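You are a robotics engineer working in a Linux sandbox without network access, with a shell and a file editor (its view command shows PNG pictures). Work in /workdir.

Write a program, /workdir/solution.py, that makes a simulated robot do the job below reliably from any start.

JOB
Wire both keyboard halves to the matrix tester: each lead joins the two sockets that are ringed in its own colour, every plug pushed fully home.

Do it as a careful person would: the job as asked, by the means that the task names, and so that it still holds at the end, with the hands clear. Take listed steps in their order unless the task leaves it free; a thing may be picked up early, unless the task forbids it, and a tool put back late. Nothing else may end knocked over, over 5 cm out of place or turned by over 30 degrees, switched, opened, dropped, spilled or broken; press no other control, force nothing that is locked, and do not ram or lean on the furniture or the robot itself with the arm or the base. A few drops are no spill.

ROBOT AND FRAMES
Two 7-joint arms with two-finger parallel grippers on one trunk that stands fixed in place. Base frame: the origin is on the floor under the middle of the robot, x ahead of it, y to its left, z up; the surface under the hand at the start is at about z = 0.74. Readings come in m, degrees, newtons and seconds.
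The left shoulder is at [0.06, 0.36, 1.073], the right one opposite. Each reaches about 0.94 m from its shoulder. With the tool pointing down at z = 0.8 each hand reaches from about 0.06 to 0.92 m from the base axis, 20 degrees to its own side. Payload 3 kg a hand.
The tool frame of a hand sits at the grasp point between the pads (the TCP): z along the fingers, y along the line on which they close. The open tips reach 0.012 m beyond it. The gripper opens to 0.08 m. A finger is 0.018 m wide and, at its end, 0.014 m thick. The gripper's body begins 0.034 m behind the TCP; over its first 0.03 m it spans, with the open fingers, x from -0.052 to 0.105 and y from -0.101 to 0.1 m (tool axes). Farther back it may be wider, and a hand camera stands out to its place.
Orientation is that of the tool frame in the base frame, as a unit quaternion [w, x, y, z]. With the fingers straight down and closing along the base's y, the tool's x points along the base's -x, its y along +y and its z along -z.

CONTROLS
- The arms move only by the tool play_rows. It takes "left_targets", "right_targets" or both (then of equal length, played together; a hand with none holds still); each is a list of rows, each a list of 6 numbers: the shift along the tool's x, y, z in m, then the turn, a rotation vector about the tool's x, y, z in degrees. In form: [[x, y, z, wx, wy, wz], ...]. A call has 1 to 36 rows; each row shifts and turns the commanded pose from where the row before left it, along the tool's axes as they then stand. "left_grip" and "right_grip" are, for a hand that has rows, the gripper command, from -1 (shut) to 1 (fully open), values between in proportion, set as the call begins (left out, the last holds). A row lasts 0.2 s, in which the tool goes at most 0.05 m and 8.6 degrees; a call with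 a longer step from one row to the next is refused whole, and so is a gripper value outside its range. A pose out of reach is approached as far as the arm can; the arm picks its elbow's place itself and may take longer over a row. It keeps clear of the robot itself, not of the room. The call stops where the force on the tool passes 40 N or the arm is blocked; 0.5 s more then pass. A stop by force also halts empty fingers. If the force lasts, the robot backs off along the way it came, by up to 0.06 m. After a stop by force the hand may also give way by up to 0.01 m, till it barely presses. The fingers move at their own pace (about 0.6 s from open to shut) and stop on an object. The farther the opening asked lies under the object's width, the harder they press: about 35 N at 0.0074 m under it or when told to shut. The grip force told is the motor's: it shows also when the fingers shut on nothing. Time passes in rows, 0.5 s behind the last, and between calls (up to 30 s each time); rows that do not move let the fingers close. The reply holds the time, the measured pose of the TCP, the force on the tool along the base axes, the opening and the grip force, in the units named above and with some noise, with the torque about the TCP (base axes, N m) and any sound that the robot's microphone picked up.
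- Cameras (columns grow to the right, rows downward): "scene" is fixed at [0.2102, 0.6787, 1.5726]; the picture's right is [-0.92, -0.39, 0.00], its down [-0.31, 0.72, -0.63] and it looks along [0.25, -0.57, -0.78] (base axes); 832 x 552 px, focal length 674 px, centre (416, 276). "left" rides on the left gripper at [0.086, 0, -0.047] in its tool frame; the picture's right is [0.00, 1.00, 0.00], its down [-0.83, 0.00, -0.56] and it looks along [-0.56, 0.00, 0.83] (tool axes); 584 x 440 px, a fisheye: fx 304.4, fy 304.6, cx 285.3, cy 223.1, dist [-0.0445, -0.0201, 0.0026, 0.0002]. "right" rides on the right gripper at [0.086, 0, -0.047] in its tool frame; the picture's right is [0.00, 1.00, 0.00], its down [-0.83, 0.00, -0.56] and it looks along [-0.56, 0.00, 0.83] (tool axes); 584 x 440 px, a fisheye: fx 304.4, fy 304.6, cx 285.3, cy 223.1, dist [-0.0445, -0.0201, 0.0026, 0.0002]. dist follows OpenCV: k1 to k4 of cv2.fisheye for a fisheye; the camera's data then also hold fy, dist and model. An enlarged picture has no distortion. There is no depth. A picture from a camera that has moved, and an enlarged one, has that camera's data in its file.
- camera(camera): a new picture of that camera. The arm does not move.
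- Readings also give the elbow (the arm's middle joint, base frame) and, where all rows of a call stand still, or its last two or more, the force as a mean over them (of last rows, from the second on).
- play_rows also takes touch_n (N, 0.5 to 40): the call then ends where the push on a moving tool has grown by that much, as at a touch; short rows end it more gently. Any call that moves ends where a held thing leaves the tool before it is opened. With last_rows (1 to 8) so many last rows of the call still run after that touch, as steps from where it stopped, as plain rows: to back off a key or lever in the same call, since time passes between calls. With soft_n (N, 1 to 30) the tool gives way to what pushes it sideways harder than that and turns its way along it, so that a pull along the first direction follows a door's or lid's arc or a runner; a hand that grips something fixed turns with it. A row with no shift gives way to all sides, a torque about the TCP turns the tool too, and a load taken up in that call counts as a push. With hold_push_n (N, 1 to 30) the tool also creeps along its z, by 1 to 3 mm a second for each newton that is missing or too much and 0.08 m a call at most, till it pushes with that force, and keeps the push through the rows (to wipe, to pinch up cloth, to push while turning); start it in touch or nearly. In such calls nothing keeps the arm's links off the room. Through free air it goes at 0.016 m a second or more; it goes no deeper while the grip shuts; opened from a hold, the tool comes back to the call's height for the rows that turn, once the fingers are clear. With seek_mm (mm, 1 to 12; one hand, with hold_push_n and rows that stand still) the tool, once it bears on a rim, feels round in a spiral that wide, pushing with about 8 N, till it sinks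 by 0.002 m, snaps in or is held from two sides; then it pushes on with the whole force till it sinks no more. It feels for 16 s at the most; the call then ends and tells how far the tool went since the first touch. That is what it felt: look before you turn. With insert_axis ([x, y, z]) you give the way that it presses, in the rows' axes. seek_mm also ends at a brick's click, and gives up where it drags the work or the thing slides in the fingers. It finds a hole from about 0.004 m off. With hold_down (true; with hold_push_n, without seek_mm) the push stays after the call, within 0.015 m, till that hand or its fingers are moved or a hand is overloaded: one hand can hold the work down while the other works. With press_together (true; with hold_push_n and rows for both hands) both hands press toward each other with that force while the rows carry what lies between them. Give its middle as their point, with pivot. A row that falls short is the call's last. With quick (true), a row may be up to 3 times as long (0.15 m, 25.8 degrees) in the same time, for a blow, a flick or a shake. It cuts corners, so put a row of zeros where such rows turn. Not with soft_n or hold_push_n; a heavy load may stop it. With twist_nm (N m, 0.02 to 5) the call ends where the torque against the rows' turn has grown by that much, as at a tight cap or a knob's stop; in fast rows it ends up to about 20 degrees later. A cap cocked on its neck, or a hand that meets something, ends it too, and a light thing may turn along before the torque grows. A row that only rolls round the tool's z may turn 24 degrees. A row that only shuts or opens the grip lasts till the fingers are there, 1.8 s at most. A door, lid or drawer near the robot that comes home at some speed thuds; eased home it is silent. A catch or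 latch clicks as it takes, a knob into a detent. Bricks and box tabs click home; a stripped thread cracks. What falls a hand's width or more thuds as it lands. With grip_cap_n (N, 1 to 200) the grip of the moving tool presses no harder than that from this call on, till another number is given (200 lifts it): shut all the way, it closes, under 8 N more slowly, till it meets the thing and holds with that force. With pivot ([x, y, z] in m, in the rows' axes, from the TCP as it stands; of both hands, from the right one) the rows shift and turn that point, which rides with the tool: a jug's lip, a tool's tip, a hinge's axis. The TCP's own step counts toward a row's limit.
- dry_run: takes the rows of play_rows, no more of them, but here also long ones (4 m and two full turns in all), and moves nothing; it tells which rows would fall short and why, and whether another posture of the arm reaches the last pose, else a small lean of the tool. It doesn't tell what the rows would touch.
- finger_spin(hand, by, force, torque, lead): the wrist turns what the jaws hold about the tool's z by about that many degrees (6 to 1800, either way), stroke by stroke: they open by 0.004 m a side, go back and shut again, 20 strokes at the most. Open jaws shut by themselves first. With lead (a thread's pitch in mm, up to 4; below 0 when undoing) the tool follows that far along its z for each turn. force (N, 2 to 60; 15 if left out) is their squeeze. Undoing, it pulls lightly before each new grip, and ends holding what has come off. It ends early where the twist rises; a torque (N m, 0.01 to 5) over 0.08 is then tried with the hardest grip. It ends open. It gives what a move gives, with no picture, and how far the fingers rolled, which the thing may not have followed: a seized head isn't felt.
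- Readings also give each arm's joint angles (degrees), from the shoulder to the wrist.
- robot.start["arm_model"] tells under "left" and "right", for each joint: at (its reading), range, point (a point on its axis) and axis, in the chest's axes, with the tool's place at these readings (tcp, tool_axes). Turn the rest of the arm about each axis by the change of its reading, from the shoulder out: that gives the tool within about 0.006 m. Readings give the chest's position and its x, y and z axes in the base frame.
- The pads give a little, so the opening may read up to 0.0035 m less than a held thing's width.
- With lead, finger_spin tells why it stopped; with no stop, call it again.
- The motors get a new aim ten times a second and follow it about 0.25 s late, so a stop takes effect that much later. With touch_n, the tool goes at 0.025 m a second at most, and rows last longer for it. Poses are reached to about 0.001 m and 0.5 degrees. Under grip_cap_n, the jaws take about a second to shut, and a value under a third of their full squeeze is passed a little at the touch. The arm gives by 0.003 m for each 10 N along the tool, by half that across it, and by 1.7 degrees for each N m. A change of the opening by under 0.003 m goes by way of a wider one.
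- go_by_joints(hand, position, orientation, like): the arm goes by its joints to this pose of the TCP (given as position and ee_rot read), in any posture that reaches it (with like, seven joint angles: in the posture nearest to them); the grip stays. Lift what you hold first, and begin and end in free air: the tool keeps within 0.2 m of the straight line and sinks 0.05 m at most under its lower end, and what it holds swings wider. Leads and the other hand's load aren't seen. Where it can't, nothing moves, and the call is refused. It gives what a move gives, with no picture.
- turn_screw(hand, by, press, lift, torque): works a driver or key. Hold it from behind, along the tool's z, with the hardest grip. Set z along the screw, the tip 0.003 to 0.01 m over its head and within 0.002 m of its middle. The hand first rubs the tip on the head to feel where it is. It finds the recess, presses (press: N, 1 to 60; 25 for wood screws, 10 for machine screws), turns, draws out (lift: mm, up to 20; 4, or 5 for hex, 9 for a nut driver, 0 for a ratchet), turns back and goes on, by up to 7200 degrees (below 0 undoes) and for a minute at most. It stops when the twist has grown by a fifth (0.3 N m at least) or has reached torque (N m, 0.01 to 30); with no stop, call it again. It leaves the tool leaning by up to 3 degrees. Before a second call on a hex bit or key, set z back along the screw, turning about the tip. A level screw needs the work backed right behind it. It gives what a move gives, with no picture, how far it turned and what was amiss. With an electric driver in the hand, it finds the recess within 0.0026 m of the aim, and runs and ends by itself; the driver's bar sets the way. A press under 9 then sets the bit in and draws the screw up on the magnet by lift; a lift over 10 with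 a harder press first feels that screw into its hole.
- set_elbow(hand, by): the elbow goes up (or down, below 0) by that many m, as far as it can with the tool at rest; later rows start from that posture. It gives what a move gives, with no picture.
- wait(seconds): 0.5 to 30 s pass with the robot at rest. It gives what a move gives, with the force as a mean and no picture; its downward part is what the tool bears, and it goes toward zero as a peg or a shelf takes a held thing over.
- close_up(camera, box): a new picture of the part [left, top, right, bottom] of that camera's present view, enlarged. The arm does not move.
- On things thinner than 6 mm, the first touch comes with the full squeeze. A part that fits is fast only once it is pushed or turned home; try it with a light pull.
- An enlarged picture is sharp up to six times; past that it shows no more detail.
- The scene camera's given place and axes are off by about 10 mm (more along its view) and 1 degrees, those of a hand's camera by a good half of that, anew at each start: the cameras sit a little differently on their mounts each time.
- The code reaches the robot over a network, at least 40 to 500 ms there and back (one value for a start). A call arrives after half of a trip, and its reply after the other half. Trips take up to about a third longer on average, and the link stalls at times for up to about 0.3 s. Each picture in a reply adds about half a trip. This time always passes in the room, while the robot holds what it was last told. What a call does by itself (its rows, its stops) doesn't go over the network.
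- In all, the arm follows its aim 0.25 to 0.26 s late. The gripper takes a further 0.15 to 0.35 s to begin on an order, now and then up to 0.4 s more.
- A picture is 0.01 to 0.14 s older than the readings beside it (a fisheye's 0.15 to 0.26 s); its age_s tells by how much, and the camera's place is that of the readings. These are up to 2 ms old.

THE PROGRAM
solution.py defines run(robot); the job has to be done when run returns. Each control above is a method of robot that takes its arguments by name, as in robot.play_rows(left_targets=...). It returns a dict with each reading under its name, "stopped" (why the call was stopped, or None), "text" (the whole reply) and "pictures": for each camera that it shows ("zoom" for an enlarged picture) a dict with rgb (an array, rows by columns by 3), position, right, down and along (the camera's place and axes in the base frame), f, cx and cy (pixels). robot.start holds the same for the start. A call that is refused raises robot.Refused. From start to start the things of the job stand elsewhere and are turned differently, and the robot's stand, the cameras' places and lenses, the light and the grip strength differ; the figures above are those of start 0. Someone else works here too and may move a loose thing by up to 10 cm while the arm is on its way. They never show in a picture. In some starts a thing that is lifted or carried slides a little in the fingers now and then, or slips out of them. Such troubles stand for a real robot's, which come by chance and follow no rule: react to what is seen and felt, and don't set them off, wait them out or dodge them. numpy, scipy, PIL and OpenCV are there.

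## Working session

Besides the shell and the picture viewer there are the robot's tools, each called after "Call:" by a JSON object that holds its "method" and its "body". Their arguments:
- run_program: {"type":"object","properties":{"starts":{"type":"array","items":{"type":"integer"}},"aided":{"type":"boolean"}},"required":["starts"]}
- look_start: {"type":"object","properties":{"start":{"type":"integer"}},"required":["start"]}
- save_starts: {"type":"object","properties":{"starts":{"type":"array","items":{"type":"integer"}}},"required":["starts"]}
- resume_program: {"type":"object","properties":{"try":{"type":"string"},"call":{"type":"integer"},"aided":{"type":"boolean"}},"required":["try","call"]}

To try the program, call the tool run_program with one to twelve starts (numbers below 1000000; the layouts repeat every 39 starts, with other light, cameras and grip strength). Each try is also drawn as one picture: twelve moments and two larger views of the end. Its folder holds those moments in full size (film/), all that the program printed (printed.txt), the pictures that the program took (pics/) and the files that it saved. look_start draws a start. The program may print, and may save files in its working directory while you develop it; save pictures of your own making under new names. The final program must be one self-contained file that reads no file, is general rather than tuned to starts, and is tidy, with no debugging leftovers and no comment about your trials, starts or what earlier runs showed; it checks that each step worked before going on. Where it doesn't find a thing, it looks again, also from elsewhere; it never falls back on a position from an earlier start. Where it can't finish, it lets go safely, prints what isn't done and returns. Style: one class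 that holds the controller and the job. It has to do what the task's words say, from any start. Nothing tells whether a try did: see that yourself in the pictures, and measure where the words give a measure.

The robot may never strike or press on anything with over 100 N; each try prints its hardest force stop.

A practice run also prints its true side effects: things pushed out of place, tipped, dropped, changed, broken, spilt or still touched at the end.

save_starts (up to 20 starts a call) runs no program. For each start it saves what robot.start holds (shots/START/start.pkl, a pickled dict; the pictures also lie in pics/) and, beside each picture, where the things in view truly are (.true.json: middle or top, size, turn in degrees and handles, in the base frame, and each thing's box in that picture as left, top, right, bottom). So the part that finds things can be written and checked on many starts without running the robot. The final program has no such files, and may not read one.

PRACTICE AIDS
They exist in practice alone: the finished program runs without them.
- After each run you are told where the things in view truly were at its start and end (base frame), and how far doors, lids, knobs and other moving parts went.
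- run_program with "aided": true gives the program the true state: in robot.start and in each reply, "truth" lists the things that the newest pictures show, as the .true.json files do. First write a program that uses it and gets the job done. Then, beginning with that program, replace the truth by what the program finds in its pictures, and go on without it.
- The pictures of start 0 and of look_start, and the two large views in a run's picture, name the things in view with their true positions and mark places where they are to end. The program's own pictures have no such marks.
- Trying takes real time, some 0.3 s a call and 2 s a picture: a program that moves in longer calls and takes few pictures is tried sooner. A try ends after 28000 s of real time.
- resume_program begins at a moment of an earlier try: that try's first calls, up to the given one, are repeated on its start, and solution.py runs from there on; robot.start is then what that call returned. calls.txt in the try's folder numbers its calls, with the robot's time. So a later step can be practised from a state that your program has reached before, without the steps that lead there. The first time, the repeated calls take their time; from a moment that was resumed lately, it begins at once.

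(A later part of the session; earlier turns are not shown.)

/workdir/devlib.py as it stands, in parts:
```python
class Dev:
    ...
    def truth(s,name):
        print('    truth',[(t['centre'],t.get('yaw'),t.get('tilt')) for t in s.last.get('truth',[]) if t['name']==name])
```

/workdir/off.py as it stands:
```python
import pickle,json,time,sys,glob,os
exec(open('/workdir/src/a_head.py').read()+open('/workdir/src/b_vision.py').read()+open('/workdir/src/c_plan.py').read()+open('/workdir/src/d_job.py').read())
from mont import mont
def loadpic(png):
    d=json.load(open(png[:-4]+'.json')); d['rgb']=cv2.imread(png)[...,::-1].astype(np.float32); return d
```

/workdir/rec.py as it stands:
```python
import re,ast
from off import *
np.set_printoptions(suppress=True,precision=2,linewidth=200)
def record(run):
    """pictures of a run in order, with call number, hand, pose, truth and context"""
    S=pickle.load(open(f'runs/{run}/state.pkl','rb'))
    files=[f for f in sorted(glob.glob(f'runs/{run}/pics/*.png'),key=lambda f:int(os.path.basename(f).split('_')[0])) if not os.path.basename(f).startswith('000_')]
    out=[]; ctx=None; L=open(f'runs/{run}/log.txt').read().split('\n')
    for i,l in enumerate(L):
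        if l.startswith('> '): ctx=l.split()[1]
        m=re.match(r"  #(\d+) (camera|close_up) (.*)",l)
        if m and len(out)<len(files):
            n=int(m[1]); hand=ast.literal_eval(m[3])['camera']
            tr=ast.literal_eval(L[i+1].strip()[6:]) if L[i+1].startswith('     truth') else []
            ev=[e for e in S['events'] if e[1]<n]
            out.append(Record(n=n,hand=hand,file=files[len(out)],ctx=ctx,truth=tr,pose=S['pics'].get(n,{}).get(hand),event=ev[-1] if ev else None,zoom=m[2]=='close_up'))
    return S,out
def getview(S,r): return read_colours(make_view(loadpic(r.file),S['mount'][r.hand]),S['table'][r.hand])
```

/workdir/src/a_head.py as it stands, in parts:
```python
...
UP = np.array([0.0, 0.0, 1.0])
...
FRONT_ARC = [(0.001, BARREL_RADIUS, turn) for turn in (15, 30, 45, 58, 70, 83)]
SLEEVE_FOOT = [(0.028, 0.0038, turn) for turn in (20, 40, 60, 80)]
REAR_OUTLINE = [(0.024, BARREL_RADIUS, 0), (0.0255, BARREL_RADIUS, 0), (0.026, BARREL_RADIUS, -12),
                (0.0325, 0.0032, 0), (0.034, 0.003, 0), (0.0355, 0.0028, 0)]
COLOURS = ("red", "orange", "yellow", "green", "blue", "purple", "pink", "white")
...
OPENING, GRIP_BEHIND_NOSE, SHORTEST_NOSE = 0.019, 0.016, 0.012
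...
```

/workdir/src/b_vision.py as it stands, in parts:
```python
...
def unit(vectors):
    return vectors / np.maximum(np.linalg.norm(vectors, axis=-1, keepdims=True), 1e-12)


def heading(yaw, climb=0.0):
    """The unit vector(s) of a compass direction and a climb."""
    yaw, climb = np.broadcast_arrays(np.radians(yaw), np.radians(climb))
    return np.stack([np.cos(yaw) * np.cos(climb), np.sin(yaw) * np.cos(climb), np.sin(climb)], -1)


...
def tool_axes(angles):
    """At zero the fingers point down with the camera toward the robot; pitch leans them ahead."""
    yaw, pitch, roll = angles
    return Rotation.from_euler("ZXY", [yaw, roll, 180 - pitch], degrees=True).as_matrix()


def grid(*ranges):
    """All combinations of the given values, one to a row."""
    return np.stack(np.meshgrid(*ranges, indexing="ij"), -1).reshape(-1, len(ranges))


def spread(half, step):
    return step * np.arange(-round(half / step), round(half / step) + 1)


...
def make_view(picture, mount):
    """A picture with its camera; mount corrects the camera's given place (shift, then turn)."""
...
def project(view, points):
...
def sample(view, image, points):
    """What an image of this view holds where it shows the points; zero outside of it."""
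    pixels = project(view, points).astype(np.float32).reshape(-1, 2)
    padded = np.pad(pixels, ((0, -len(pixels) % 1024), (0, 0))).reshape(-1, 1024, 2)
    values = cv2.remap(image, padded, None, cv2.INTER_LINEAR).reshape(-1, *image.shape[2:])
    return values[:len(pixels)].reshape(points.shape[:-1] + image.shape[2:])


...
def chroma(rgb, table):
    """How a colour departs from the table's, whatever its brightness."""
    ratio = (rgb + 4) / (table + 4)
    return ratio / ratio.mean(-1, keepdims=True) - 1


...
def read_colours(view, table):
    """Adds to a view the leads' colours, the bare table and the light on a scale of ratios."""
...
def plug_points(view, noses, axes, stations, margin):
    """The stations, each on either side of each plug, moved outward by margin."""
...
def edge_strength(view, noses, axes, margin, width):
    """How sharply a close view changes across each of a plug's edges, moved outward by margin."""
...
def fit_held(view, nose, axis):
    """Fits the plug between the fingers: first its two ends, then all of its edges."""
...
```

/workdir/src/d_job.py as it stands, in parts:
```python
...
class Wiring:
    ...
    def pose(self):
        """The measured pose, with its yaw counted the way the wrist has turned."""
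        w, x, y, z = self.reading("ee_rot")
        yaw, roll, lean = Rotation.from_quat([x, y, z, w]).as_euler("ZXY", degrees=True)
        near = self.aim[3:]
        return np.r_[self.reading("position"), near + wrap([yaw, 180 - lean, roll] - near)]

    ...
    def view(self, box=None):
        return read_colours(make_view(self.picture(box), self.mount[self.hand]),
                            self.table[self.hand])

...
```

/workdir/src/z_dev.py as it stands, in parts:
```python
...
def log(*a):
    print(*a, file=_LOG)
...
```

View /workdir/runs/011_start15/film.png

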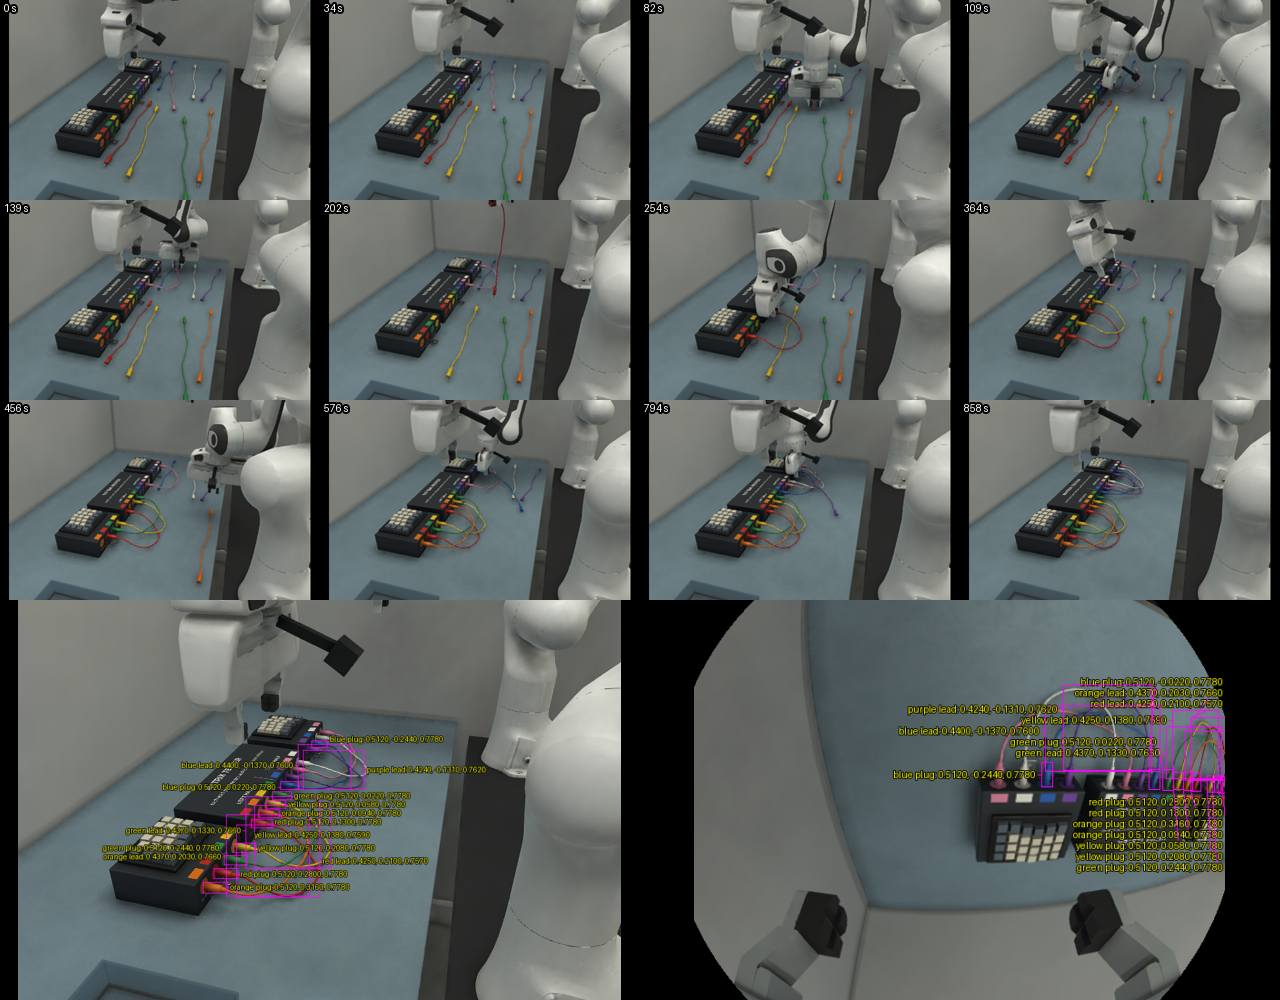

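```bash
cd /workdir && cat > summ.py <<'E'
import sys,re,glob,pickle,numpy as np
from types import SimpleNamespace as Record
for run in sorted(glob.glob('runs/%s_start*'%sys.argv[1]),key=lambda r:int(r.split('start')[1])):
    L=open(run+'/log.txt').read().split('\n'); S=pickle.load(open(run+'/state.pkl','rb'))
    n=0; ctx=''; ev=[]; tries=[]; match=[]; gaps=[]; t=0
    for l in L:
        m=re.match(r'  #(\d+)( t=(\d+))?',l)
        if m: n=int(m[1]); t=int(m[3] or t)
        if l.startswith('> '): ctx=l.split()[1]
        if l.startswith('> insert'): tries.append(0)
        if l.startswith('> unplug'): ev.append('unplug#%d'%n)
        if l.startswith('< enter'): tries[-1]+=1
        if l.startswith('< press_home False'): ev.append('nopress#%d'%n)
        if l.startswith('< fit_held'): match.append(float(re.search(r'match=([\d.e-]+)',l)[1]))
        if l.startswith('< seat_gap'): gaps.append(9 if 'None' in l else float(l.split()[2])*1e3)
        if 'STOP' in l and 'changed by as much' not in l: ev.append('%s:%s#%d'%('F40' if '40 N' in l else 'STOP',ctx,n))
        if l.startswith('!!'): ev.append('[#%d %s]'%(n,l[3:70]))
        if 'Traceback' in l: ev.append('CRASH')
        if re.search(r'thud|falls|lands',l): ev.append('thud#%d'%n)
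    print(run[5:],'t=%d'%t,'z0=%.4f'%S['bench'].origin[2] if S.get('bench') else '','tries',''.join(map(str,tries)),'held>=%.2f'%min(match or [0]),'gap %.1f..%.1f/%d'%(min(gaps or [0]),max(gaps or [0]),len(gaps)),*ev)
E
python3 summ.py 011; sed -n '/#246 /,/#262 /p' runs/011_start0/log.txt | cut -c1-190; sed -n '/#378 /,/#398 /p' runs/011_start2/log.txt | cut -c1-190
```

```text
011_start0 t=726 z0=0.7400 tries 1111111111213311 held>=0.80 gap -0.2..0.6/16 F40:pick#204 F40:pick#320
011_start2 t=830 z0=0.7399 tries 1211121212131152 held>=0.62 gap -0.4..0.4/16 F40:pick#58 [#58 pick the fingers did not close on one plug (0.014 m)] nopress#401 F40:pick#417
011_start6 t=801 z0=0.7401 tries 1212121112221111 held>=0.59 gap -0.6..1.2/16 nopress#70 nopress#257 F40:pick#303 F40:pick#385
011_start8 t=822 z0=0.7402 tries 11111111312111131 held>=0.59 gap -1.2..0.6/16 F40:pick#80 [#225 home_pose the plug sits askew between the fingers] nopress#386
011_start11 t=714 z0=0.7402 tries 1111211111111211 held>=0.79 gap -0.6..0.2/16
011_start12 t=709 z0=0.7405 tries 1111111111111111 held>=0.72 gap -0.4..0.0/16 F40:pick#165 F40:pick#341
011_start15 t=858 z0=0.7408 tries 2111111111112111 held>=0.62 gap 0.0..0.6/16 F40:pick#64 F40:pick#308 [#308 pick the fingers did not close on one plug (0.0163 m)]
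011_start16 t=736 z0=0.7400 tries 1111133111111111 held>=0.62 gap -0.6..0.8/16 thud#40 nopress#157
  #246 t=479/733 r 36 rows (0.5524 -0.3920 1.1397 44.5 0.2 -0.2) err [-5.7 -1.1 -0.3] F [0.3, 0.1, -0.9] w 0.0108 j3=-28 ey=-0.40  
  #247 t=481/737 r 8 rows (0.5564 -0.3890 1.1400 75.7 -0.2 -0.1) err [-1.7  1.9 -0. ] F [-0.6, 1.0, -0.7] w 0.0108 j3=-30 ey=-0.40  
  #248 t=489/750 r 34 rows (0.6201 -0.1445 0.7827 0.1 0.2 -0.1) err [-0.3  0.2 -1.2] F [1.1, -0.5, 0.5] w 0.0109 j3=-27 ey=-0.19  
> insert {hand=right u=-0.093 colour=pink}
  #249 close_up {'camera': 'right', 'box': [198, 245, 373, 420]}
     truth []
< fit_held {nose=(0.6345 -0.1450 0.7765) axis=(1.0000 0.0077 -0.0009) match=0.9166} cpu 0.2
< home_pose [(0.6580 -0.1444 0.7842 -0.2 0.0 0.0), 0.01435] cpu 0.6
  #250 t=491/755 r 3 rows (0.6414 -0.1447 0.7847 -0.3 0.3 -0.1) err [ 0.1 -0.2 -0.7] F [0.0, 0.0, 0.9] w 0.0109 j3=-27 ey=-0.19 ch_n=7  
  #251 t=492/756 r 1 rows (0.6413 -0.1441 0.7846 -0.3 -0.5 0.1) err [ 0.4  0.  -0.3] F [0.3, -1.1, 0.2] w 0.0109 j3=-27 ey=-0.19 ch_n=7  
  #252 t=493/759 r 8 rows (0.6456 -0.1439 0.7848 -0.5 -0.2 0.1) err [-3.1  0.4  0.4] F [-0.8, -0.8, -0.4] w 0.0109 j3=-27 ey=-0.19 ch_n=8 STOP row 6 (right hand): the force on the tool chang
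< enter False cpu 0.0
  #253 t=495/762 r 4 rows (0.6215 -0.1429 0.7843 -0.3 -0.1 -0.3) err [-0.5  0.9 -0.5] F [0.3, -0.2, -0.6] w 0.0109 j3=-27 ey=-0.19  
  #254 close_up {'camera': 'right', 'box': [198, 245, 373, 420]}
     truth []
< fit_held {nose=(0.6359 -0.1436 0.7780) axis=(1.0000 -0.0019 -0.0065) match=0.8904} cpu 0.2
< home_pose [(0.6579 -0.1444 0.7842 -0.2 0.0 0.0), 0.01446] cpu 0.6
  #255 t=497/767 r 3 rows (0.6405 -0.1454 0.7837 -0.5 0.1 0.2) err [-1.  -0.2 -1. ] F [-0.7, 0.4, 0.0] w 0.0109 j3=-26 ey=-0.19 ch_n=7  
  #256 t=498/768 r 1 rows (0.6415 -0.1430 0.7840 -0.5 0.2 0.2) err [-0.4  1.1 -1.2] F [0.2, -0.1, -0.2] w 0.0109 j3=-26 ey=-0.20 ch_n=7  
  #257 t=498/770 r 1 rows (0.6411 -0.1443 0.7838 0.1 -0.1 -0.3) err [-0.2  1.1 -1.6] F [0.1, 0.3, 0.3] w 0.0109 j3=-26 ey=-0.19 ch_n=7  
  #258 t=500/772 r 8 rows (0.6475 -0.1442 0.7849 -0.3 -0.5 0.1) err [-1.6  1.2 -0.9] F [-2.3, 1.8, -2.5] w 0.0109 j3=-26 ey=-0.19 ch_n=8  
< enter True cpu 0.0
  #259 t=502/775 r 8 rows (0.6577 -0.1441 0.7849 -0.2 -0.7 0.1) err [-6.8  1.4 -0.9] F [-18.8, 1.0, 1.9] w 0.0109 j3=-26 ey=-0.19  snap
  #260 t=504/777 r 2 rows (0.6576 -0.1441 0.7848 -0.2 -0.6 0.1) err [-1.8  1.3 -1. ] F [-6.1, 2.8, -1.2] w 0.0109 j3=-26 ey=-0.20  
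< press_home True cpu 0.0
  #261 t=505/779 r 1 rows (0.6576 -0.1441 0.7848 -0.2 -0.5 0.2) err [-1.8  1.3 -1. ] F [0.0, 1.0, 0.0] w 0.0188 j3=-26 ey=-0.20 grip=-0.53  
  #262 t=506/780 r 2 rows (0.6592 -0.1441 0.8390 -0.2 -0.0 0.3) err [-0.2  1.3 -1. ] F [-0.7, 0.9, 0.3] w 0.0188 j3=-29 ey=-0.21  
  #378 close_up {'camera': 'right', 'box': [198, 245, 373, 420]}
     truth []
< fit_held {nose=(0.6342 -0.0067 0.7811) axis=(0.9850 -0.0078 -0.1726) match=0.7084} cpu 0.3
< home_pose [(0.6604 -0.0086 0.7796 0.2 10.0 0.0), 0.01272] cpu 0.7
  #379 t=729/1178 r 3 rows (0.6424 -0.0083 0.7795 -0.0 9.8 0.0) err [-1.1  0.5  1. ] F [-1.5, -0.3, -0.5] w 0.0106 j3=3 ey=-0.22 ch_n=7  
  #380 t=731/1182 r 8 rows (0.6456 -0.0082 0.7789 -0.1 10.0 0.1) err [-6.9  0.9  0.3] F [0.6, 0.4, 0.3] w 0.0106 j3=3 ey=-0.22 ch_n=8 STOP row 5 (right hand): the force on the tool changed b
< enter False cpu 0.0
  #381 t=733/1186 r 4 rows (0.6248 -0.0087 0.7793 -0.1 10.0 0.1) err [ 0.4 -0.4  0.4] F [-1.1, -0.5, 0.3] w 0.0106 j3=2 ey=-0.22  
  #382 close_up {'camera': 'right', 'box': [198, 245, 373, 420]}
     truth []
< fit_held {nose=(0.6382 -0.0079 0.7769) axis=(0.9997 0.0079 -0.0218) match=0.6593} cpu 0.3
< home_pose [(0.6601 -0.0087 0.7800 0.2 11.0 0.0), 0.0128] cpu 0.7
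  #383 t=735/1192 r 3 rows (0.6419 -0.0087 0.7798 0.1 11.1 0.2) err [-0.8 -0.4  0.2] F [-4.9, -0.2, -0.8] w 0.0106 j3=2 ey=-0.22 ch_n=7  
  #384 t=737/1196 r 9 rows (0.6463 -0.0082 0.7790 0.2 10.9 0.1) err [-5.7  0.1 -0.8] F [1.0, 0.5, -0.8] w 0.0106 j3=2 ey=-0.22 ch_n=8 STOP row 6 (right hand): the force on the tool changed b
< enter False cpu 0.0
  #385 t=738/1200 r 4 rows (0.6248 -0.0095 0.7795 0.2 11.0 0.1) err [ 0.7 -1.2  0.5] F [-0.2, 0.3, -0.1] w 0.0106 j3=1 ey=-0.22  
  #386 close_up {'camera': 'right', 'box': [198, 245, 373, 420]}
     truth []
< fit_held {nose=(0.6375 -0.0084 0.7775) axis=(0.9999 -0.0007 -0.0125) match=0.729} cpu 0.2
< home_pose [(0.6609 -0.0087 0.7796 0.2 12.0 0.0), 0.01206] cpu 0.6
  #387 t=740/1206 r 3 rows (0.6430 -0.0084 0.7787 0.2 11.8 -0.0) err [-0.2 -0.8 -1.9] F [-2.4, 1.2, -3.3] w 0.0106 j3=1 ey=-0.22 ch_n=7  
  #388 t=741/1208 r 1 rows (0.6433 -0.0085 0.7791 0.3 11.5 -0.0) err [-0.8 -0.5 -3.8] F [-1.4, 1.7, -8.0] w 0.0106 j3=1 ey=-0.22 ch_n=7  
  #389 t=742/1210 r 1 rows (0.6429 -0.0084 0.7808 0.2 11.9 -0.1) err [-1.8 -0.2 -4.1] F [-2.1, 3.4, -9.0] w 0.0106 j3=1 ey=-0.22 ch_n=7  
  #390 t=744/1213 r 8 rows (0.6474 -0.0084 0.7813 0.2 11.6 -0.1) err [-6.3  0.2 -3.8] F [-1.6, 0.6, -0.9] w 0.0106 j3=1 ey=-0.22 ch_n=8 STOP row 6 (right hand): the force on the tool changed
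< enter False cpu 0.0
  #391 t=745/1216 r 4 rows (0.6248 -0.0083 0.7821 0.2 11.7 -0.3) err [-0.1  0.2  0.8] F [-0.2, 0.5, 0.5] w 0.0106 j3=0 ey=-0.22  
  #392 close_up {'camera': 'right', 'box': [198, 245, 373, 420]}
     truth []
< fit_held {nose=(0.6419 -0.0073 0.7775) axis=(0.9988 0.0193 -0.0446) match=0.6156} cpu 0.2
< home_pose [(0.6564 -0.0090 0.7818 0.2 14.0 0.0), 0.01577] cpu 0.6
  #393 t=747/1222 r 2 rows (0.6401 -0.0095 0.7791 0.2 14.0 0.3) err [ 0.6 -0.3 -0.4] F [0.1, -0.8, -0.8] w 0.0106 j3=-1 ey=-0.21 ch_n=7  
  #394 t=748/1223 r 1 rows (0.6394 -0.0084 0.7801 0.2 14.2 -0.1) err [ 0.7  0.4 -0.6] F [-0.4, -0.1, 0.2] w 0.0106 j3=-2 ey=-0.22 ch_n=7  
  #395 t=749/1225 r 1 rows (0.6389 -0.0090 0.7811 0.2 13.6 -0.0) err [0.2 0.4 0.2] F [-1.0, -0.5, -1.1] w 0.0106 j3=-1 ey=-0.21 ch_n=7  
  #396 t=750/1226 r 1 rows (0.6397 -0.0092 0.7796 0.2 14.2 -0.3) err [ 0.5  0.3 -0.6] F [-0.2, -0.2, -0.6] w 0.0106 j3=-2 ey=-0.21 ch_n=7  
  #397 t=752/1230 r 8 rows (0.6447 -0.0084 0.7798 0.5 13.7 0.2) err [-2.1  0.9 -1.1] F [-6.2, 0.7, 0.6] w 0.0106 j3=-0 ey=-0.22 ch_n=8  
< enter True cpu 0.0
  #398 t=754/1234 r 8 rows (0.6536 -0.0082 0.7784 0.3 13.0 -0.2) err [-9.9  1.1 -2.5] F [-28.6, -3.8, 4.6] w 0.0106 j3=0 ey=-0.22  
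```

```bash
cd /workdir && show(){ sed -n "/#$2 /,/#$3 /p" runs/$1/log.txt | grep -v "truth \[\]" | sed -E 's/ j3=.* ey=[-0-9.]+//; s/\((left|right) hand\): the force on the tool//; s/ t=([0-9]+)\/[0-9]+/ t\1/; s/ cpu [0-9.]+//' | cut -c1-165; }; declare -f show > show.sh; show 011_start16 32 46; echo; show 011_start16 150 163; echo; show 011_start6 66 76
```

```text
  #32 camera {'camera': 'right'}
    choices pi(-72,126)>-93:5.1 pi(-72,126)>-315:5.1 pi(-416,133)>-93:7.1 pi(-416,133)>-315:7.1 bl(27,58)>-21:7.2 wh(-474,99)>-129:7.4 wh(-144,201)>-129:7.4
> pick {hand=right pose=(0.7136 -0.0260 0.7554 84.0 0.0 -8.0) plug={colour=blue middle=(0.7152 -0.0231 0.7459) yaw=84 match=0.8876} socket={hand=right u=-0.021 colou
  #34 t66 r 15 rows (0.7109 -0.0251 0.8422 84.1 0.0 -8.0) err [-2.7  0.9  2.2] F [0.6, 0.4, 0.3] w 0.0193 grip=-0.53  
  #35 camera {'camera': 'right'}
     truth [([0.715, -0.02, 0.746], 90), ([0.717, -0.369, 0.746], 90)]
    fit {colour=blue middle=(0.7156 -0.0221 0.7459) yaw=82.5 match=0.9929}
  #36 t70 r 15 rows (0.7121 -0.0226 0.7681 82.4 0.1 -8.8) err [-1.6  2.3  0.6] F [-0.2, -0.3, 0.0] w 0.0193 ch_n=6  
  #37 t73 r 11 rows (0.7125 -0.0233 0.7588 82.4 0.1 -8.8) err [-2.8  3.9  6.8] F [-0.5, 0.8, 0.0] w 0.0193 ch_n=3 STOP row 9  changed by as much as was asked; the co
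  #38 t74 r 1 rows (0.7125 -0.0240 0.7585 82.4 0.0 -9.2) err [ 0.  -0.7 -0.3] F [-0.3, 0.0, 0.0] w 0.0103 grip=-1  
> carry {hand=right u=-0.021 colour=blue} {cost=0.1247 point=(0.5445 -0.3551 0.7459) tail=(0.5575 -0.3101 0.7459) yaw=58.07}
  #39 t75 r 2 rows (0.7125 -0.0243 0.7709 82.4 0.0 -9.2) err [ 0.  -1.   0.1] F [-0.2, 0.4, 0.4] w 0.0103  
  #40 t82 r 31 rows (0.5849 -0.2882 1.1402 58.2 0.3 -0.4) err [-1.9 -1.   0.2] F [-0.8, -0.3, -0.8] w 0.0103  thud
  #41 t89 r 32 rows (0.7220 -0.0727 0.7828 0.5 0.3 -0.1) err [-0.1 -0.2 -1.1] F [-0.1, 0.8, 0.2] w 0.0103  
> insert {hand=right u=-0.021 colour=blue}
  #42 close_up {'camera': 'right', 'box': [198, 245, 373, 420]}
     truth [([0.726, -0.073, 0.77], 91), ([0.567, -0.341, 0.746], 89)]
< fit_held {nose=(0.7372 -0.0726 0.7704) axis=(0.9999 0.0072 0.0078) match=0.7781}
< home_pose [(0.7591 -0.0725 0.7903 0.1 0.0 0.0), 0.01508]
  #43 t91 r 3 rows (0.7413 -0.0726 0.7900 -0.0 0.2 -0.1) err [-0.9 -0.3 -1.4] F [0.0, -1.0, -0.6] w 0.0103 ch_n=7  
  #44 t93 r 8 rows (0.7514 -0.0726 0.7905 0.1 -0.3 0.3) err [ 0.4 -0.4 -1.2] F [-2.9, 0.2, -0.8] w 0.0103 ch_n=8  
< enter True
  #45 t95 r 7 rows (0.7585 -0.0723 0.7908 -0.0 -0.7 0.2) err [-5.2 -0.1 -0.9] F [-16.9, -2.2, 3.9] w 0.0102  snap
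  #46 t96 r 2 rows (0.7584 -0.0724 0.7907 0.1 -0.5 0.3) err [-0.8 -0.2 -1. ] F [-0.6, 3.0, -3.2] w 0.0102  

  #150 close_up {'camera': 'left', 'box': [198, 245, 373, 420]}
     truth [([0.762, 0.158, 0.778], 90), ([0.734, 0.009, 0.775], 96)]
< fit_held {nose=(0.7419 0.0099 0.7772) axis=(0.9996 0.0143 0.0258) match=0.625}
< home_pose [(0.7559 0.0079 0.7826 0.1 10.0 0.0), 0.01665]
  #151 t301 l 2 rows (0.7390 0.0068 0.7839 0.2 10.1 -0.2) err [ 0.2 -0.2  0.5] F [-0.8, -0.2, -0.2] w 0.0107 ch_n=7  
  #152 t302 l 1 rows (0.7384 0.0085 0.7821 0.1 9.8 0.1) err [-0.3  0.4 -0. ] F [-0.8, 0.2, -0.8] w 0.0107 ch_n=7  
  #153 t302 l 1 rows (0.7386 0.0072 0.7818 0.1 9.8 0.1) err [-0.7 -0.2 -0.8] F [-0.6, 0.0, 0.3] w 0.0107 ch_n=7  
  #154 t303 l 1 rows (0.7396 0.0079 0.7831 0.1 10.6 -0.1) err [-0.  -0.1 -0.4] F [-0.4, -0.4, 0.0] w 0.0107 ch_n=7  
  #155 t305 l 7 rows (0.7448 0.0078 0.7823 -0.1 10.0 -0.1) err [-2.2 -0.2 -0.7] F [-3.3, 0.4, -0.6] w 0.0107 ch_n=8  
< enter True
  #156 t307 l 8 rows (0.7526 0.0076 0.7830 0.1 8.9 0.2) err [-10.5  -0.4   0. ] F [-32.2, 7.5, 7.7] w 0.0107  snap
  #157 t309 l 4 rows (0.7525 0.0077 0.7827 -0.0 9.6 -0.1) err [-1.5 -0.3 -0.3] F [-3.3, 0.7, 1.7] w 0.0107  
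< press_home False
  #158 t311 l 6 rows (0.7197 0.0080 0.7829 -0.1 9.9 0.0) err [-1.7  0.1 -0.1] F [0.0, 0.2, -0.4] w 0.0107  pop
  #159 close_up {'camera': 'left', 'box': [198, 245, 373, 420]}
     truth [([0.762, 0.158, 0.778], 90), ([0.729, 0.008, 0.776], 94)]
< fit_held {nose=(0.7385 0.0094 0.7781) axis=(0.9999 0.0101 -0.0127) match=0.625}
< home_pose [(0.7548 0.0075 0.7825 0.1 11.0 0.0), 0.01768]
  #160 t313 l 3 rows (0.7377 0.0081 0.7836 -0.1 10.8 0.1) err [-1.8  0.6 -0.5] F [-0.1, -0.8, 0.6] w 0.0107 ch_n=7  
  #161 t314 l 1 rows (0.7385 0.0074 0.7846 0.4 11.1 -0.3) err [-1.   0.5  0.1] F [0.9, -0.1, 0.3] w 0.0107 ch_n=7  
  #162 t316 l 7 rows (0.7444 0.0079 0.7823 0.0 10.9 0.1) err [-2.4  0.9 -1.7] F [-3.7, 0.6, -2.2] w 0.0107 ch_n=8  
< enter True
  #163 t318 l 8 rows (0.7524 0.0076 0.7828 0.1 10.3 0.3) err [-9.7  0.6 -1.2] F [-31.2, 8.8, 7.7] w 0.0107  snap

  #66 t137 r 8 rows (0.6439 -0.2441 0.7812 0.1 4.5 -0.0) err [-1.7  1.1 -2.9] F [-3.3, 2.5, -5.0] w 0.0109 ch_n=8  
< enter True
  #67 t139 r 8 rows (0.6517 -0.2440 0.7814 -0.0 3.8 -0.1) err [-9.7  1.2 -2.7] F [-25.2, 0.2, 2.6] w 0.0109  
  #68 t140 r 3 rows (0.6519 -0.2441 0.7815 -0.0 3.8 -0.1) err [-7.9  1.1 -2.6] F [-20.0, 2.9, 0.6] w 0.0109  
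  #69 t142 r 3 rows (0.6537 -0.2442 0.7817 0.1 3.8 -0.1) err [-9.2  1.  -2.4] F [-24.2, 1.6, 2.6] w 0.0109  
  #70 t143 r 3 rows (0.6538 -0.2442 0.7816 -0.0 4.2 0.0) err [-2.3  1.  -2.5] F [-5.2, 2.2, -2.5] w 0.0109  
< press_home False
  #71 t145 r 6 rows (0.6216 -0.2454 0.7830 -0.1 5.0 0.0) err [ 0.6 -0.2 -1.1] F [-0.9, -0.3, -0.6] w 0.0109  
  #72 close_up {'camera': 'right', 'box': [198, 245, 373, 420]}
     truth [([0.628, -0.245, 0.776], 93), ([0.662, -0.022, 0.778], 90)]
< fit_held {nose=(0.6391 -0.2450 0.7771) axis=(0.9992 0.0040 0.0399) match=0.8438}
< home_pose [(0.6568 -0.2446 0.7845 0.1 3.0 0.0), 0.01694]
  #73 t147 r 3 rows (0.6389 -0.2443 0.7848 0.2 3.1 -0.2) err [-0.4  0.2 -0.8] F [0.6, 0.4, 0.2] w 0.0109 ch_n=7  
  #74 t149 r 8 rows (0.6474 -0.2445 0.7851 0.4 2.9 0.3) err [-0.8  0.3 -0.2] F [-2.7, 1.0, 1.3] w 0.0109 ch_n=8  
< enter True
  #75 t151 r 7 rows (0.6559 -0.2440 0.7847 0.3 2.2 0.2) err [-6.7  0.8 -0.6] F [-21.6, -1.0, 8.4] w 0.0109  snap
  #76 t152 r 2 rows (0.6558 -0.2440 0.7844 0.4 2.8 0.3) err [-0.9  0.8 -0.9] F [-5.6, 0.5, 2.7] w 0.0109  
```

```bash
cd /workdir && cat > t22.py <<'E'
from rec import *
import io
def gather(prefix):
    out=[]
    for run in sorted(glob.glob(f'runs/{prefix}_start*')):
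        run=run[5:]; S,P=record(run)
        for r in P:
            if r.zoom and r.ctx=='insert':
                tr=[t for t in r.truth if np.linalg.norm(np.array(t[0])-r.pose[:3])<0.03]
                tr=sorted(tr,key=lambda t:np.linalg.norm(np.array(t[0])-r.pose[:3]))
                out.append(Record(run=run,n=r.n,file=r.file,mount=S['mount'][r.hand],table=S['table'][r.hand],pose=r.pose,yaw=S['bench'].yaw,colour=r.event[2][0].colour,truth=tr[0] if tr else None))
    return out
def vw(c): return read_colours(make_view(loadpic(c.file),c.mount),c.table)
def guess(c):
    ahead=heading(c.yaw); axes=tool_axes(c.pose[3:])
    return c.pose[:3]+0.007*axes[:,2]+GRIP_BEHIND_NOSE*ahead,ahead
def err(c,p):
    cl=np.degrees(np.arcsin(p.axis[2])); tc=90-c.truth[1]
    return np.r_[(p.nose-0.011*p.axis-c.truth[0])*1e3,cl,c.truth[1]-90]
if __name__=='__main__':
    C=gather('011'); pickle.dump(C,open('held011.pkl','wb')); E=[]
    for c in C:
        p=fit_held(vw(c),*guess(c))
        if c.truth:
            e=err(c,p); E.append(e)
            if abs(e[0])>1.6 or abs(e[2])>1.3 or abs(e[3]-e[4])>2: print(c.run,c.n,COLOURS[c.colour],'pitch %.0f'%c.pose[4],e.round(1),'%.2f'%p.match)
        elif p.match<0.75: print('   ',c.run,c.n,COLOURS[c.colour],'pitch %.0f'%c.pose[4],'climb %.1f'%np.degrees(np.arcsin(p.axis[2])),'%.2f'%p.match)
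    E=np.array(E); print(len(C),len(E),np.median(E[:,:3],0),np.median(np.abs(E[:,:3]),0),np.median(E[:,3]-E[:,4]))
E
python3 t22.py
```

```text
011_start0 49 yellow pitch 0 [ 2.1 -0.8 -0.2  1.5  1. ] 0.97
011_start0 88 green pitch -0 [ 3.4 -1.1 -0.8  1.5  0. ] 0.80
011_start12 170 green pitch 0 [ 3.  -0.4  0.2  0.6  0. ] 0.91
011_start12 212 orange pitch -0 [ 1.7 -0.1  0.6  0.3  0. ] 0.97
011_start12 272 blue pitch 0 [ 3.8 -0.9 -0.6  4.2  3. ] 0.81
    011_start12 328 purple pitch -0 climb 0.4 0.72
    011_start15 43 pink pitch 0 climb -9.9 0.66
    011_start15 48 pink pitch 10 climb 9.1 0.62
011_start15 109 red pitch 0 [-0.5 -1.7  1.5  0.8  0. ] 0.86
011_start15 133 yellow pitch -0 [ 0.4 -1.7  1.3  0.2  0. ] 0.87
011_start15 152 yellow pitch -0 [-0.7 -0.9  2.2 -0.4  0. ] 0.88
011_start15 172 green pitch 0 [-0.2 -1.   2.3 -0.5  0. ] 0.89
011_start15 192 green pitch 0 [ 0.2 -1.6  2.  -0.7 -1. ] 0.88
011_start15 211 orange pitch -0 [-0.1 -1.4  2.1  0.2  0. ] 0.88
011_start15 230 orange pitch -0 [-0.2 -1.3  1.6  1.1  1. ] 0.91
011_start16 146 yellow pitch 5 [-7.   1.2  3.6 -7.1  0. ] 0.62
011_start16 150 yellow pitch 12 [-3.1  0.8  1.9  1.5  6. ] 0.62
011_start16 159 yellow pitch 10 [-1.5  1.2  2.2 -0.7  4. ] 0.62
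011_start2 71 blue pitch -0 [-2.7  1.   3.1 -9.5  0. ] 0.68
011_start2 76 blue pitch 9 [ 3.2  1.1 -0.8 12.4 10. ] 0.86
011_start2 102 yellow pitch -0 [ 2.5  0.8 -1.5 -0.4 -1. ] 0.81
    011_start2 378 purple pitch 0 climb -9.9 0.71
    011_start2 382 purple pitch 10 climb -1.3 0.66
    011_start2 386 purple pitch 11 climb -0.7 0.73
    011_start2 392 purple pitch 12 climb -2.6 0.62
    011_start2 421 purple pitch 0 climb 0.6 0.74
    011_start2 427 purple pitch -1 climb -0.3 0.72
011_start6 64 blue pitch -0 [ 1.5  0.1  1.9 -4.9  4. ] 0.73
011_start6 95 yellow pitch -0 [ 2.   1.4 -0.4  0.7  0. ] 0.78
011_start6 113 yellow pitch 0 [-2.8  1.2  3.3 -9.7  0. ] 0.66
011_start6 120 yellow pitch 10 [ 3.3  1.2 -0.1 10.3  9. ] 0.69
011_start6 142 red pitch -0 [ 0.4  0.9  0.9 -9.2 -1. ] 0.62
011_start6 161 red pitch 0 [ 1.3  1.3  0.7 -8.6  0. ] 0.67
011_start6 187 orange pitch -0 [ 2.3  1.3 -0.2  5.   4. ] 0.84
011_start6 208 orange pitch 0 [ 0.7  1.3  0.8 -4.4  2. ] 0.65
011_start6 248 green pitch -0 [-0.4  2.   2.  -9.3  0. ] 0.68
    011_start6 280 pink pitch 0 climb -9.4 0.59
    011_start6 287 pink pitch 10 climb 11.2 0.64
    011_start6 307 pink pitch -0 climb -11.2 0.66
011_start8 42 blue pitch -0 [ 2.1 -0.4 -1.8  1.9  0. ] 0.80
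011_start8 104 yellow pitch 0 [ 1.6 -0.3 -0.1  0.4  0. ] 0.84
011_start8 126 red pitch 0 [ 2.4 -0.3  0.   1.4  1. ] 0.81
011_start8 204 green pitch 10 [-6.9  0.2  2.9 -5.1  4. ] 0.67
011_start8 211 green pitch 15 [-2.  -0.5  2.8 -1.1  9. ] 0.67
011_start8 218 green pitch 16 [-6.  -1.1  2.7  0.7 10. ] 0.66
011_start8 225 green pitch 15 [ 3.6 -0.1 -1.8 24.7  9. ] 0.59
011_start8 271 green pitch 2 [ 0.4 -0.2  0.7 -2.5  1. ] 0.72
    011_start8 370 purple pitch -0 climb -11.6 0.64
    011_start8 377 purple pitch 11 climb 0.3 0.61
    011_start8 408 purple pitch 0 climb 0.8 0.73
165 98 [ 0.14 -0.02  0.46] [0.87 0.81 0.59] -0.17363591512525478
```

```bash
cd /workdir && cat > t23.py <<'E'
from t22 import *
C=pickle.load(open('held011.pkl','rb'))
def draw(c,p,truth=True):
    v=vw(c); im=np.clip(v.rgb,0,255).astype(np.uint8)[...,::-1].copy()
    st=FRONT_ARC+SLEEVE_FOOT+REAR_OUTLINE
    for q in project(v,plug_points(v,p.nose[None],p.axis[None],st,0)[0]): cv2.circle(im,tuple(np.round(q).astype(int)),2,(255,255,0),-1)
    ctr=project(v,guess(c)[0]-0.02*heading(c.yaw)).astype(int)
    h,w=im.shape[:2]; x0=int(np.clip(ctr[0]-110,0,w-220)); y0=int(np.clip(ctr[1]-190,0,h-380))
    im=im[y0:y0+380,x0:x0+220].copy(); cv2.putText(im,'%s %d %.0f %.2f'%(c.run[9:],c.n,np.degrees(np.arcsin(p.axis[2])),p.match),(2,14),0,0.5,(255,255,255),1)
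    return im
if __name__=='__main__':
    want=[('16',146),('16',150),('2',71),('2',378),('6',113),('6',142),('6',248),('6',280),('8',204),('8',225),('8',370),('0',49)]
    ims=[draw(c,fit_held(vw(c),*guess(c))) for s,n in want for c in C if c.run[9:]==s and c.n==n]
    print(vw(C[0]).rgb.shape)
    cv2.imwrite('view/held.png',np.vstack([np.hstack(ims[:6]),np.hstack(ims[6:12])]))
E
python3 t23.py
```

```text
(584, 584, 3)
```

View /workdir/view/held.png

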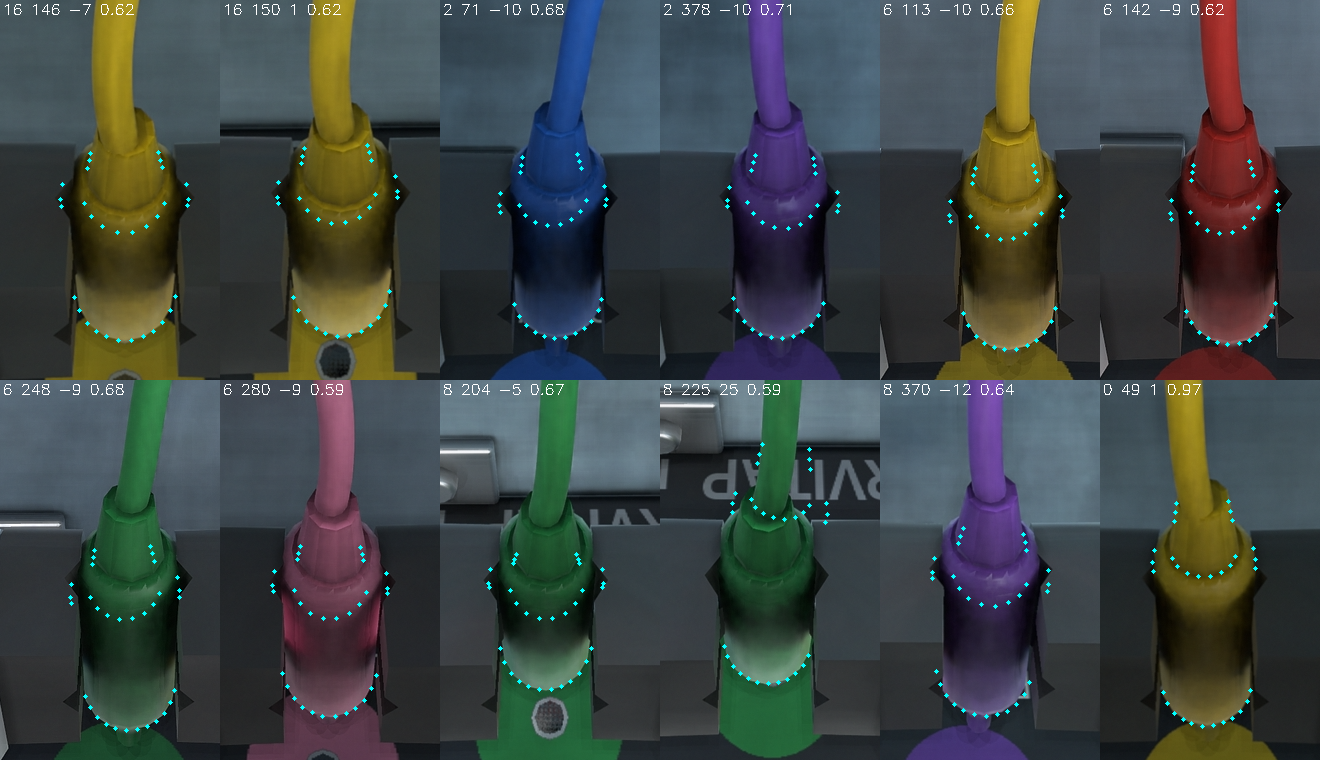

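```bash
cd /workdir && cat > t24.py <<'E'
from t22 import *
import off,t22
C=pickle.load(open('held011.pkl','rb'))
V=[vw(c) for c in C]
def fit2(view, nose, axis, prior=0.0003):
    side = unit(np.cross(axis, UP))
    frame = np.array([axis, side, np.cross(side, axis)])
    doubt = np.array([0.004, 0.001, 0.003, 0.04, 0.2])
    def posed(x):
        x=np.atleast_2d(x)
        return nose + x[:,:3] @ frame, unit(axis + x[:,3:] @ frame[1:])
    def pixels(x, margin=0.0):
        return project(view, plug_points(view, *posed(x), FRONT_ARC + SLEEVE_FOOT + REAR_OUTLINE, margin)[0])
    def strength(x,w): return np.sqrt(np.minimum(edge_strength(view,*posed(x),0,w),0.6))
    sight=frame@unit(nose-view.position)
    tries=np.zeros((17*135,5)); tries[:,:3]=grid(spread(0.0016, 0.0002), spread(0.01, 0.00015)) @ np.array([[0,1,0],np.cross([0,1,0],sight)])
    x=tries[strength(tries,0.00015)[:,:2*len(FRONT_ARC)].mean(1).argmax()]
    ray=frame@unit(posed(x)[0][0]-view.position)
    g=grid(spread(0.005,0.001),spread(0.06,0.015),spread(0.3,0.01))
    tries=x+np.c_[g[:,:1]*ray,g[:,1:]]
    sc=strength(tries,0.00015).mean(1)-prior*((tries/doubt)**2).sum(1)
    out=[]
    for band in np.array_split(np.argsort(tries[:,4],kind='stable'),5):
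        x=tries[band[sc[band].argmax()]]
        for reach in (0.0007, 0.0004):
            margins = spread(reach, 0.00004)
            st = np.array([edge_strength(view, *posed(x), m, 0.0001)[0] for m in margins])
            spots = np.array([pixels(x, margin) for margin in margins])
            seen = spots[st.argmax(0), np.arange(spots.shape[1])]
            weight = np.clip(st.max(0) / 0.12, 0, 1)
            normals = unit(spots[-1] - spots[0]) * weight[:, None] / 1.3
            result = least_squares(lambda x: np.r_[((pixels(x) - seen) * normals).sum(1), x / doubt], x, loss="cauchy", x_scale=doubt)
            x = result.x
        out.append(Record(nose=posed(x)[0][0], axis=posed(x)[1][0], match=np.mean(weight * (np.abs(result.fun[:-5]) < 1.3)),sc=sc[band].max(),x=x))
    return out
R=[fit2(v,*guess(c)) for v,c in zip(V,C)]
pickle.dump(R,open('R.pkl','wb'))
for name,key in (('sc',lambda p:p.sc),('match',lambda p:p.match),('both',lambda p:p.match+2*p.sc)):
    print(name); E=[]
    for c,r in zip(C,R):
        p=max(r,key=key)
        if c.truth:
            e=err(c,p); E.append(e)
            if abs(e[0])>3.5 or abs(e[3]-e[4])>2.5: print(' ',c.run,c.n,COLOURS[c.colour],'pitch %.0f'%c.pose[4],e.round(1),'%.2f'%p.match)
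        elif abs(np.degrees(np.arcsin(p.axis[2]))-c.pose[4])>4.5: print('     ',c.run,c.n,COLOURS[c.colour],'pitch %.0f'%c.pose[4],'climb %.1f'%np.degrees(np.arcsin(p.axis[2])),'%.2f'%p.match)
    E=np.array(E); print(np.median(E[:,:3],0),E[:,:3].std(0),np.std(E[:,3]-E[:,4]),min(max(r,key=key).match for r in R))
E
time python3 t24.py
```

```text
sc
  011_start0 88 green pitch -0 [-4.5 -1.   4.4 -8.7  0. ] 0.67
  011_start12 272 blue pitch 0 [ 1.2 -0.6  1.9 -6.   3. ] 0.64
      011_start12 293 white pitch -1 climb 7.7 0.90
      011_start15 43 pink pitch 0 climb -9.9 0.58
      011_start15 48 pink pitch 10 climb 0.0 0.70
  011_start16 146 yellow pitch 5 [-7.2  1.3  3.7 -7.3  0. ] 0.69
  011_start16 150 yellow pitch 12 [-4.   0.8  2.2  0.9  6. ] 0.59
  011_start16 159 yellow pitch 10 [-6.   1.4  3.9 -3.8  4. ] 0.59
  011_start2 71 blue pitch -0 [ 3.1  1.2 -1.5  2.7  0. ] 0.79
  011_start2 76 blue pitch 9 [-4.3  1.   3.5 -2.1 10. ] 0.66
      011_start2 382 purple pitch 10 climb -1.2 0.68
      011_start2 386 purple pitch 11 climb -0.3 0.70
      011_start2 392 purple pitch 12 climb 3.0 0.72
      011_start2 403 purple pitch 14 climb 6.3 0.82
  011_start6 64 blue pitch -0 [ 1.7  0.1  1.8 -4.7  4. ] 0.72
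  011_start6 95 yellow pitch -0 [-0.1  1.8  1.8 -7.6  0. ] 0.68
  011_start6 113 yellow pitch 0 [ 6.5  1.2 -2.8  2.9  0. ] 0.72
  011_start6 120 yellow pitch 10 [-9.1  1.2  5.  -1.8  9. ] 0.75
  011_start6 167 red pitch 9 [-9.2  2.2  3.9 -0.4  9. ] 0.59
  011_start6 187 orange pitch -0 [-2.4  1.4  3.1 -3.5  4. ] 0.74
      011_start6 287 pink pitch 10 climb -1.3 0.66
      011_start6 311 pink pitch 11 climb 0.1 0.75
  011_start8 211 green pitch 15 [-6.2 -0.5  3.3 -0.5  9. ] 0.59
  011_start8 218 green pitch 16 [-5.6 -1.1  2.6  0.7 10. ] 0.69
  011_start8 225 green pitch 15 [-6.6 -0.6  2.8 -0.   9. ] 0.66
  011_start8 271 green pitch 2 [ 0.  -0.2  0.9 -2.7  1. ] 0.64
      011_start8 370 purple pitch -0 climb -6.1 0.67
      011_start8 377 purple pitch 11 climb 2.0 0.61
[ 0.04 -0.02  0.47] [2.44 0.97 1.3 ] 3.184681181386102 0.5797572
match
  011_start0 88 green pitch -0 [ 3.3 -1.1 -0.9  2.6  0. ] 0.69
  011_start12 272 blue pitch 0 [ 3.9 -0.9 -0.6  4.3  3. ] 0.78
      011_start12 293 white pitch -1 climb 7.5 0.96
  011_start2 71 blue pitch -0 [ 3.6  1.2 -1.8  3.6  0. ] 0.82
  011_start2 76 blue pitch 9 [ 4.   1.1 -1.2 13.1 10. ] 0.90
      011_start2 382 purple pitch 10 climb -4.5 0.75
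      011_start2 392 purple pitch 12 climb 6.0 0.77
      011_start2 403 purple pitch 14 climb 6.3 0.82
  011_start6 64 blue pitch -0 [ 6.   0.1 -1.3  5.9  4. ] 0.94
  011_start6 113 yellow pitch 0 [ 6.5  1.2 -2.8  2.9  0. ] 0.72
  011_start6 167 red pitch 9 [-7.6  2.2  3.3  0.5  9. ] 0.75
      011_start6 311 pink pitch 11 climb 0.1 0.75
  011_start8 126 red pitch 0 [ 4.4 -0.2 -1.1  4.1  1. ] 0.82
  011_start8 218 green pitch 16 [-0.5 -1.2  1.2  6.3 10. ] 0.73
  011_start8 225 green pitch 15 [-0.5 -0.4  1.1  6.2  9. ] 0.67
  011_start8 271 green pitch 2 [ 0.  -0.2  0.9 -2.7  1. ] 0.64
[ 0.34 -0.02  0.31] [1.77 0.97 0.92] 1.366585323770753 0.6416467
both
  011_start0 88 green pitch -0 [-4.5 -1.   4.4 -8.7  0. ] 0.67
  011_start12 272 blue pitch 0 [ 1.2 -0.6  1.9 -6.   3. ] 0.64
      011_start12 293 white pitch -1 climb 7.7 0.90
      011_start15 48 pink pitch 10 climb 0.0 0.70
  011_start16 146 yellow pitch 5 [-7.2  1.3  3.7 -7.3  0. ] 0.69
  011_start16 159 yellow pitch 10 [-6.   1.4  3.9 -3.8  4. ] 0.59
  011_start2 71 blue pitch -0 [ 3.1  1.2 -1.5  2.7  0. ] 0.79
      011_start2 382 purple pitch 10 climb -1.2 0.68
      011_start2 386 purple pitch 11 climb -0.3 0.70
      011_start2 392 purple pitch 12 climb 6.0 0.77
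      011_start2 403 purple pitch 14 climb 6.3 0.82
  011_start6 64 blue pitch -0 [ 4.7  0.  -0.7  5.   4. ] 0.75
  011_start6 113 yellow pitch 0 [ 6.5  1.2 -2.8  2.9  0. ] 0.72
  011_start6 120 yellow pitch 10 [-9.1  1.2  5.  -1.8  9. ] 0.75
  011_start6 167 red pitch 9 [-7.6  2.2  3.3  0.5  9. ] 0.75
  011_start6 187 orange pitch -0 [-2.4  1.4  3.1 -3.5  4. ] 0.74
      011_start6 287 pink pitch 10 climb -1.3 0.66
      011_start6 311 pink pitch 11 climb 0.1 0.75
  011_start8 218 green pitch 16 [-0.5 -1.2  1.2  6.3 10. ] 0.73
  011_start8 225 green pitch 15 [-6.6 -0.6  2.8 -0.   9. ] 0.66
  011_start8 271 green pitch 2 [ 0.  -0.2  0.9 -2.7  1. ] 0.64
      011_start8 377 purple pitch 11 climb 1.9 0.70
[ 0.17 -0.02  0.41] [2.22 0.97 1.2 ] 2.491712980892566 0.59375
real	3m56.617s
user	3m48.326s
sys	0m9.355s
```

```bash
cd /workdir && cat > t25.py <<'E'
from t22 import *
C=pickle.load(open('held011.pkl','rb'))
def silhouette(view,nose,axis,table):
    rgb=cv2.GaussianBlur(view.rgb,(0,0),1)
    own=np.median(sample(view,rgb,nose-np.arange(0.028,0.036,0.0005)[:,None]*axis+0.002*UP),0)
    want=chroma(own,table)
    tint=chroma(rgb,table)@want/(want@want)
    light=(rgb@own)/(own@own)
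    return (np.clip(2*tint-0.5,0,1)*np.clip(light*5-1.5,0,1)).astype(np.float32)
if __name__=='__main__':
    sel=[c for c in C if c.colour==7][::2][:8]+[c for s,n in [('16',146),('2',378),('6',280),('8',225)] for c in C if c.run[9:]==s and c.n==n]
    rows=[[],[]]
    for c in sel:
        v=vw(c); M=silhouette(v,*guess(c),c.table)
        ctr=project(v,guess(c)[0]-0.02*heading(c.yaw)).astype(int); x0=ctr[0]-70; y0=max(ctr[1]-170,0)
        rows[0].append(np.clip(v.rgb,0,255).astype(np.uint8)[y0:y0+330,x0:x0+140,::-1]); rows[1].append(np.repeat((M*255).astype(np.uint8)[y0:y0+330,x0:x0+140,None],3,2))
    cv2.imwrite('view/held.png',np.vstack([np.hstack(r) for r in rows]))
E
python3 t25.py
```

```text
(no output)
```

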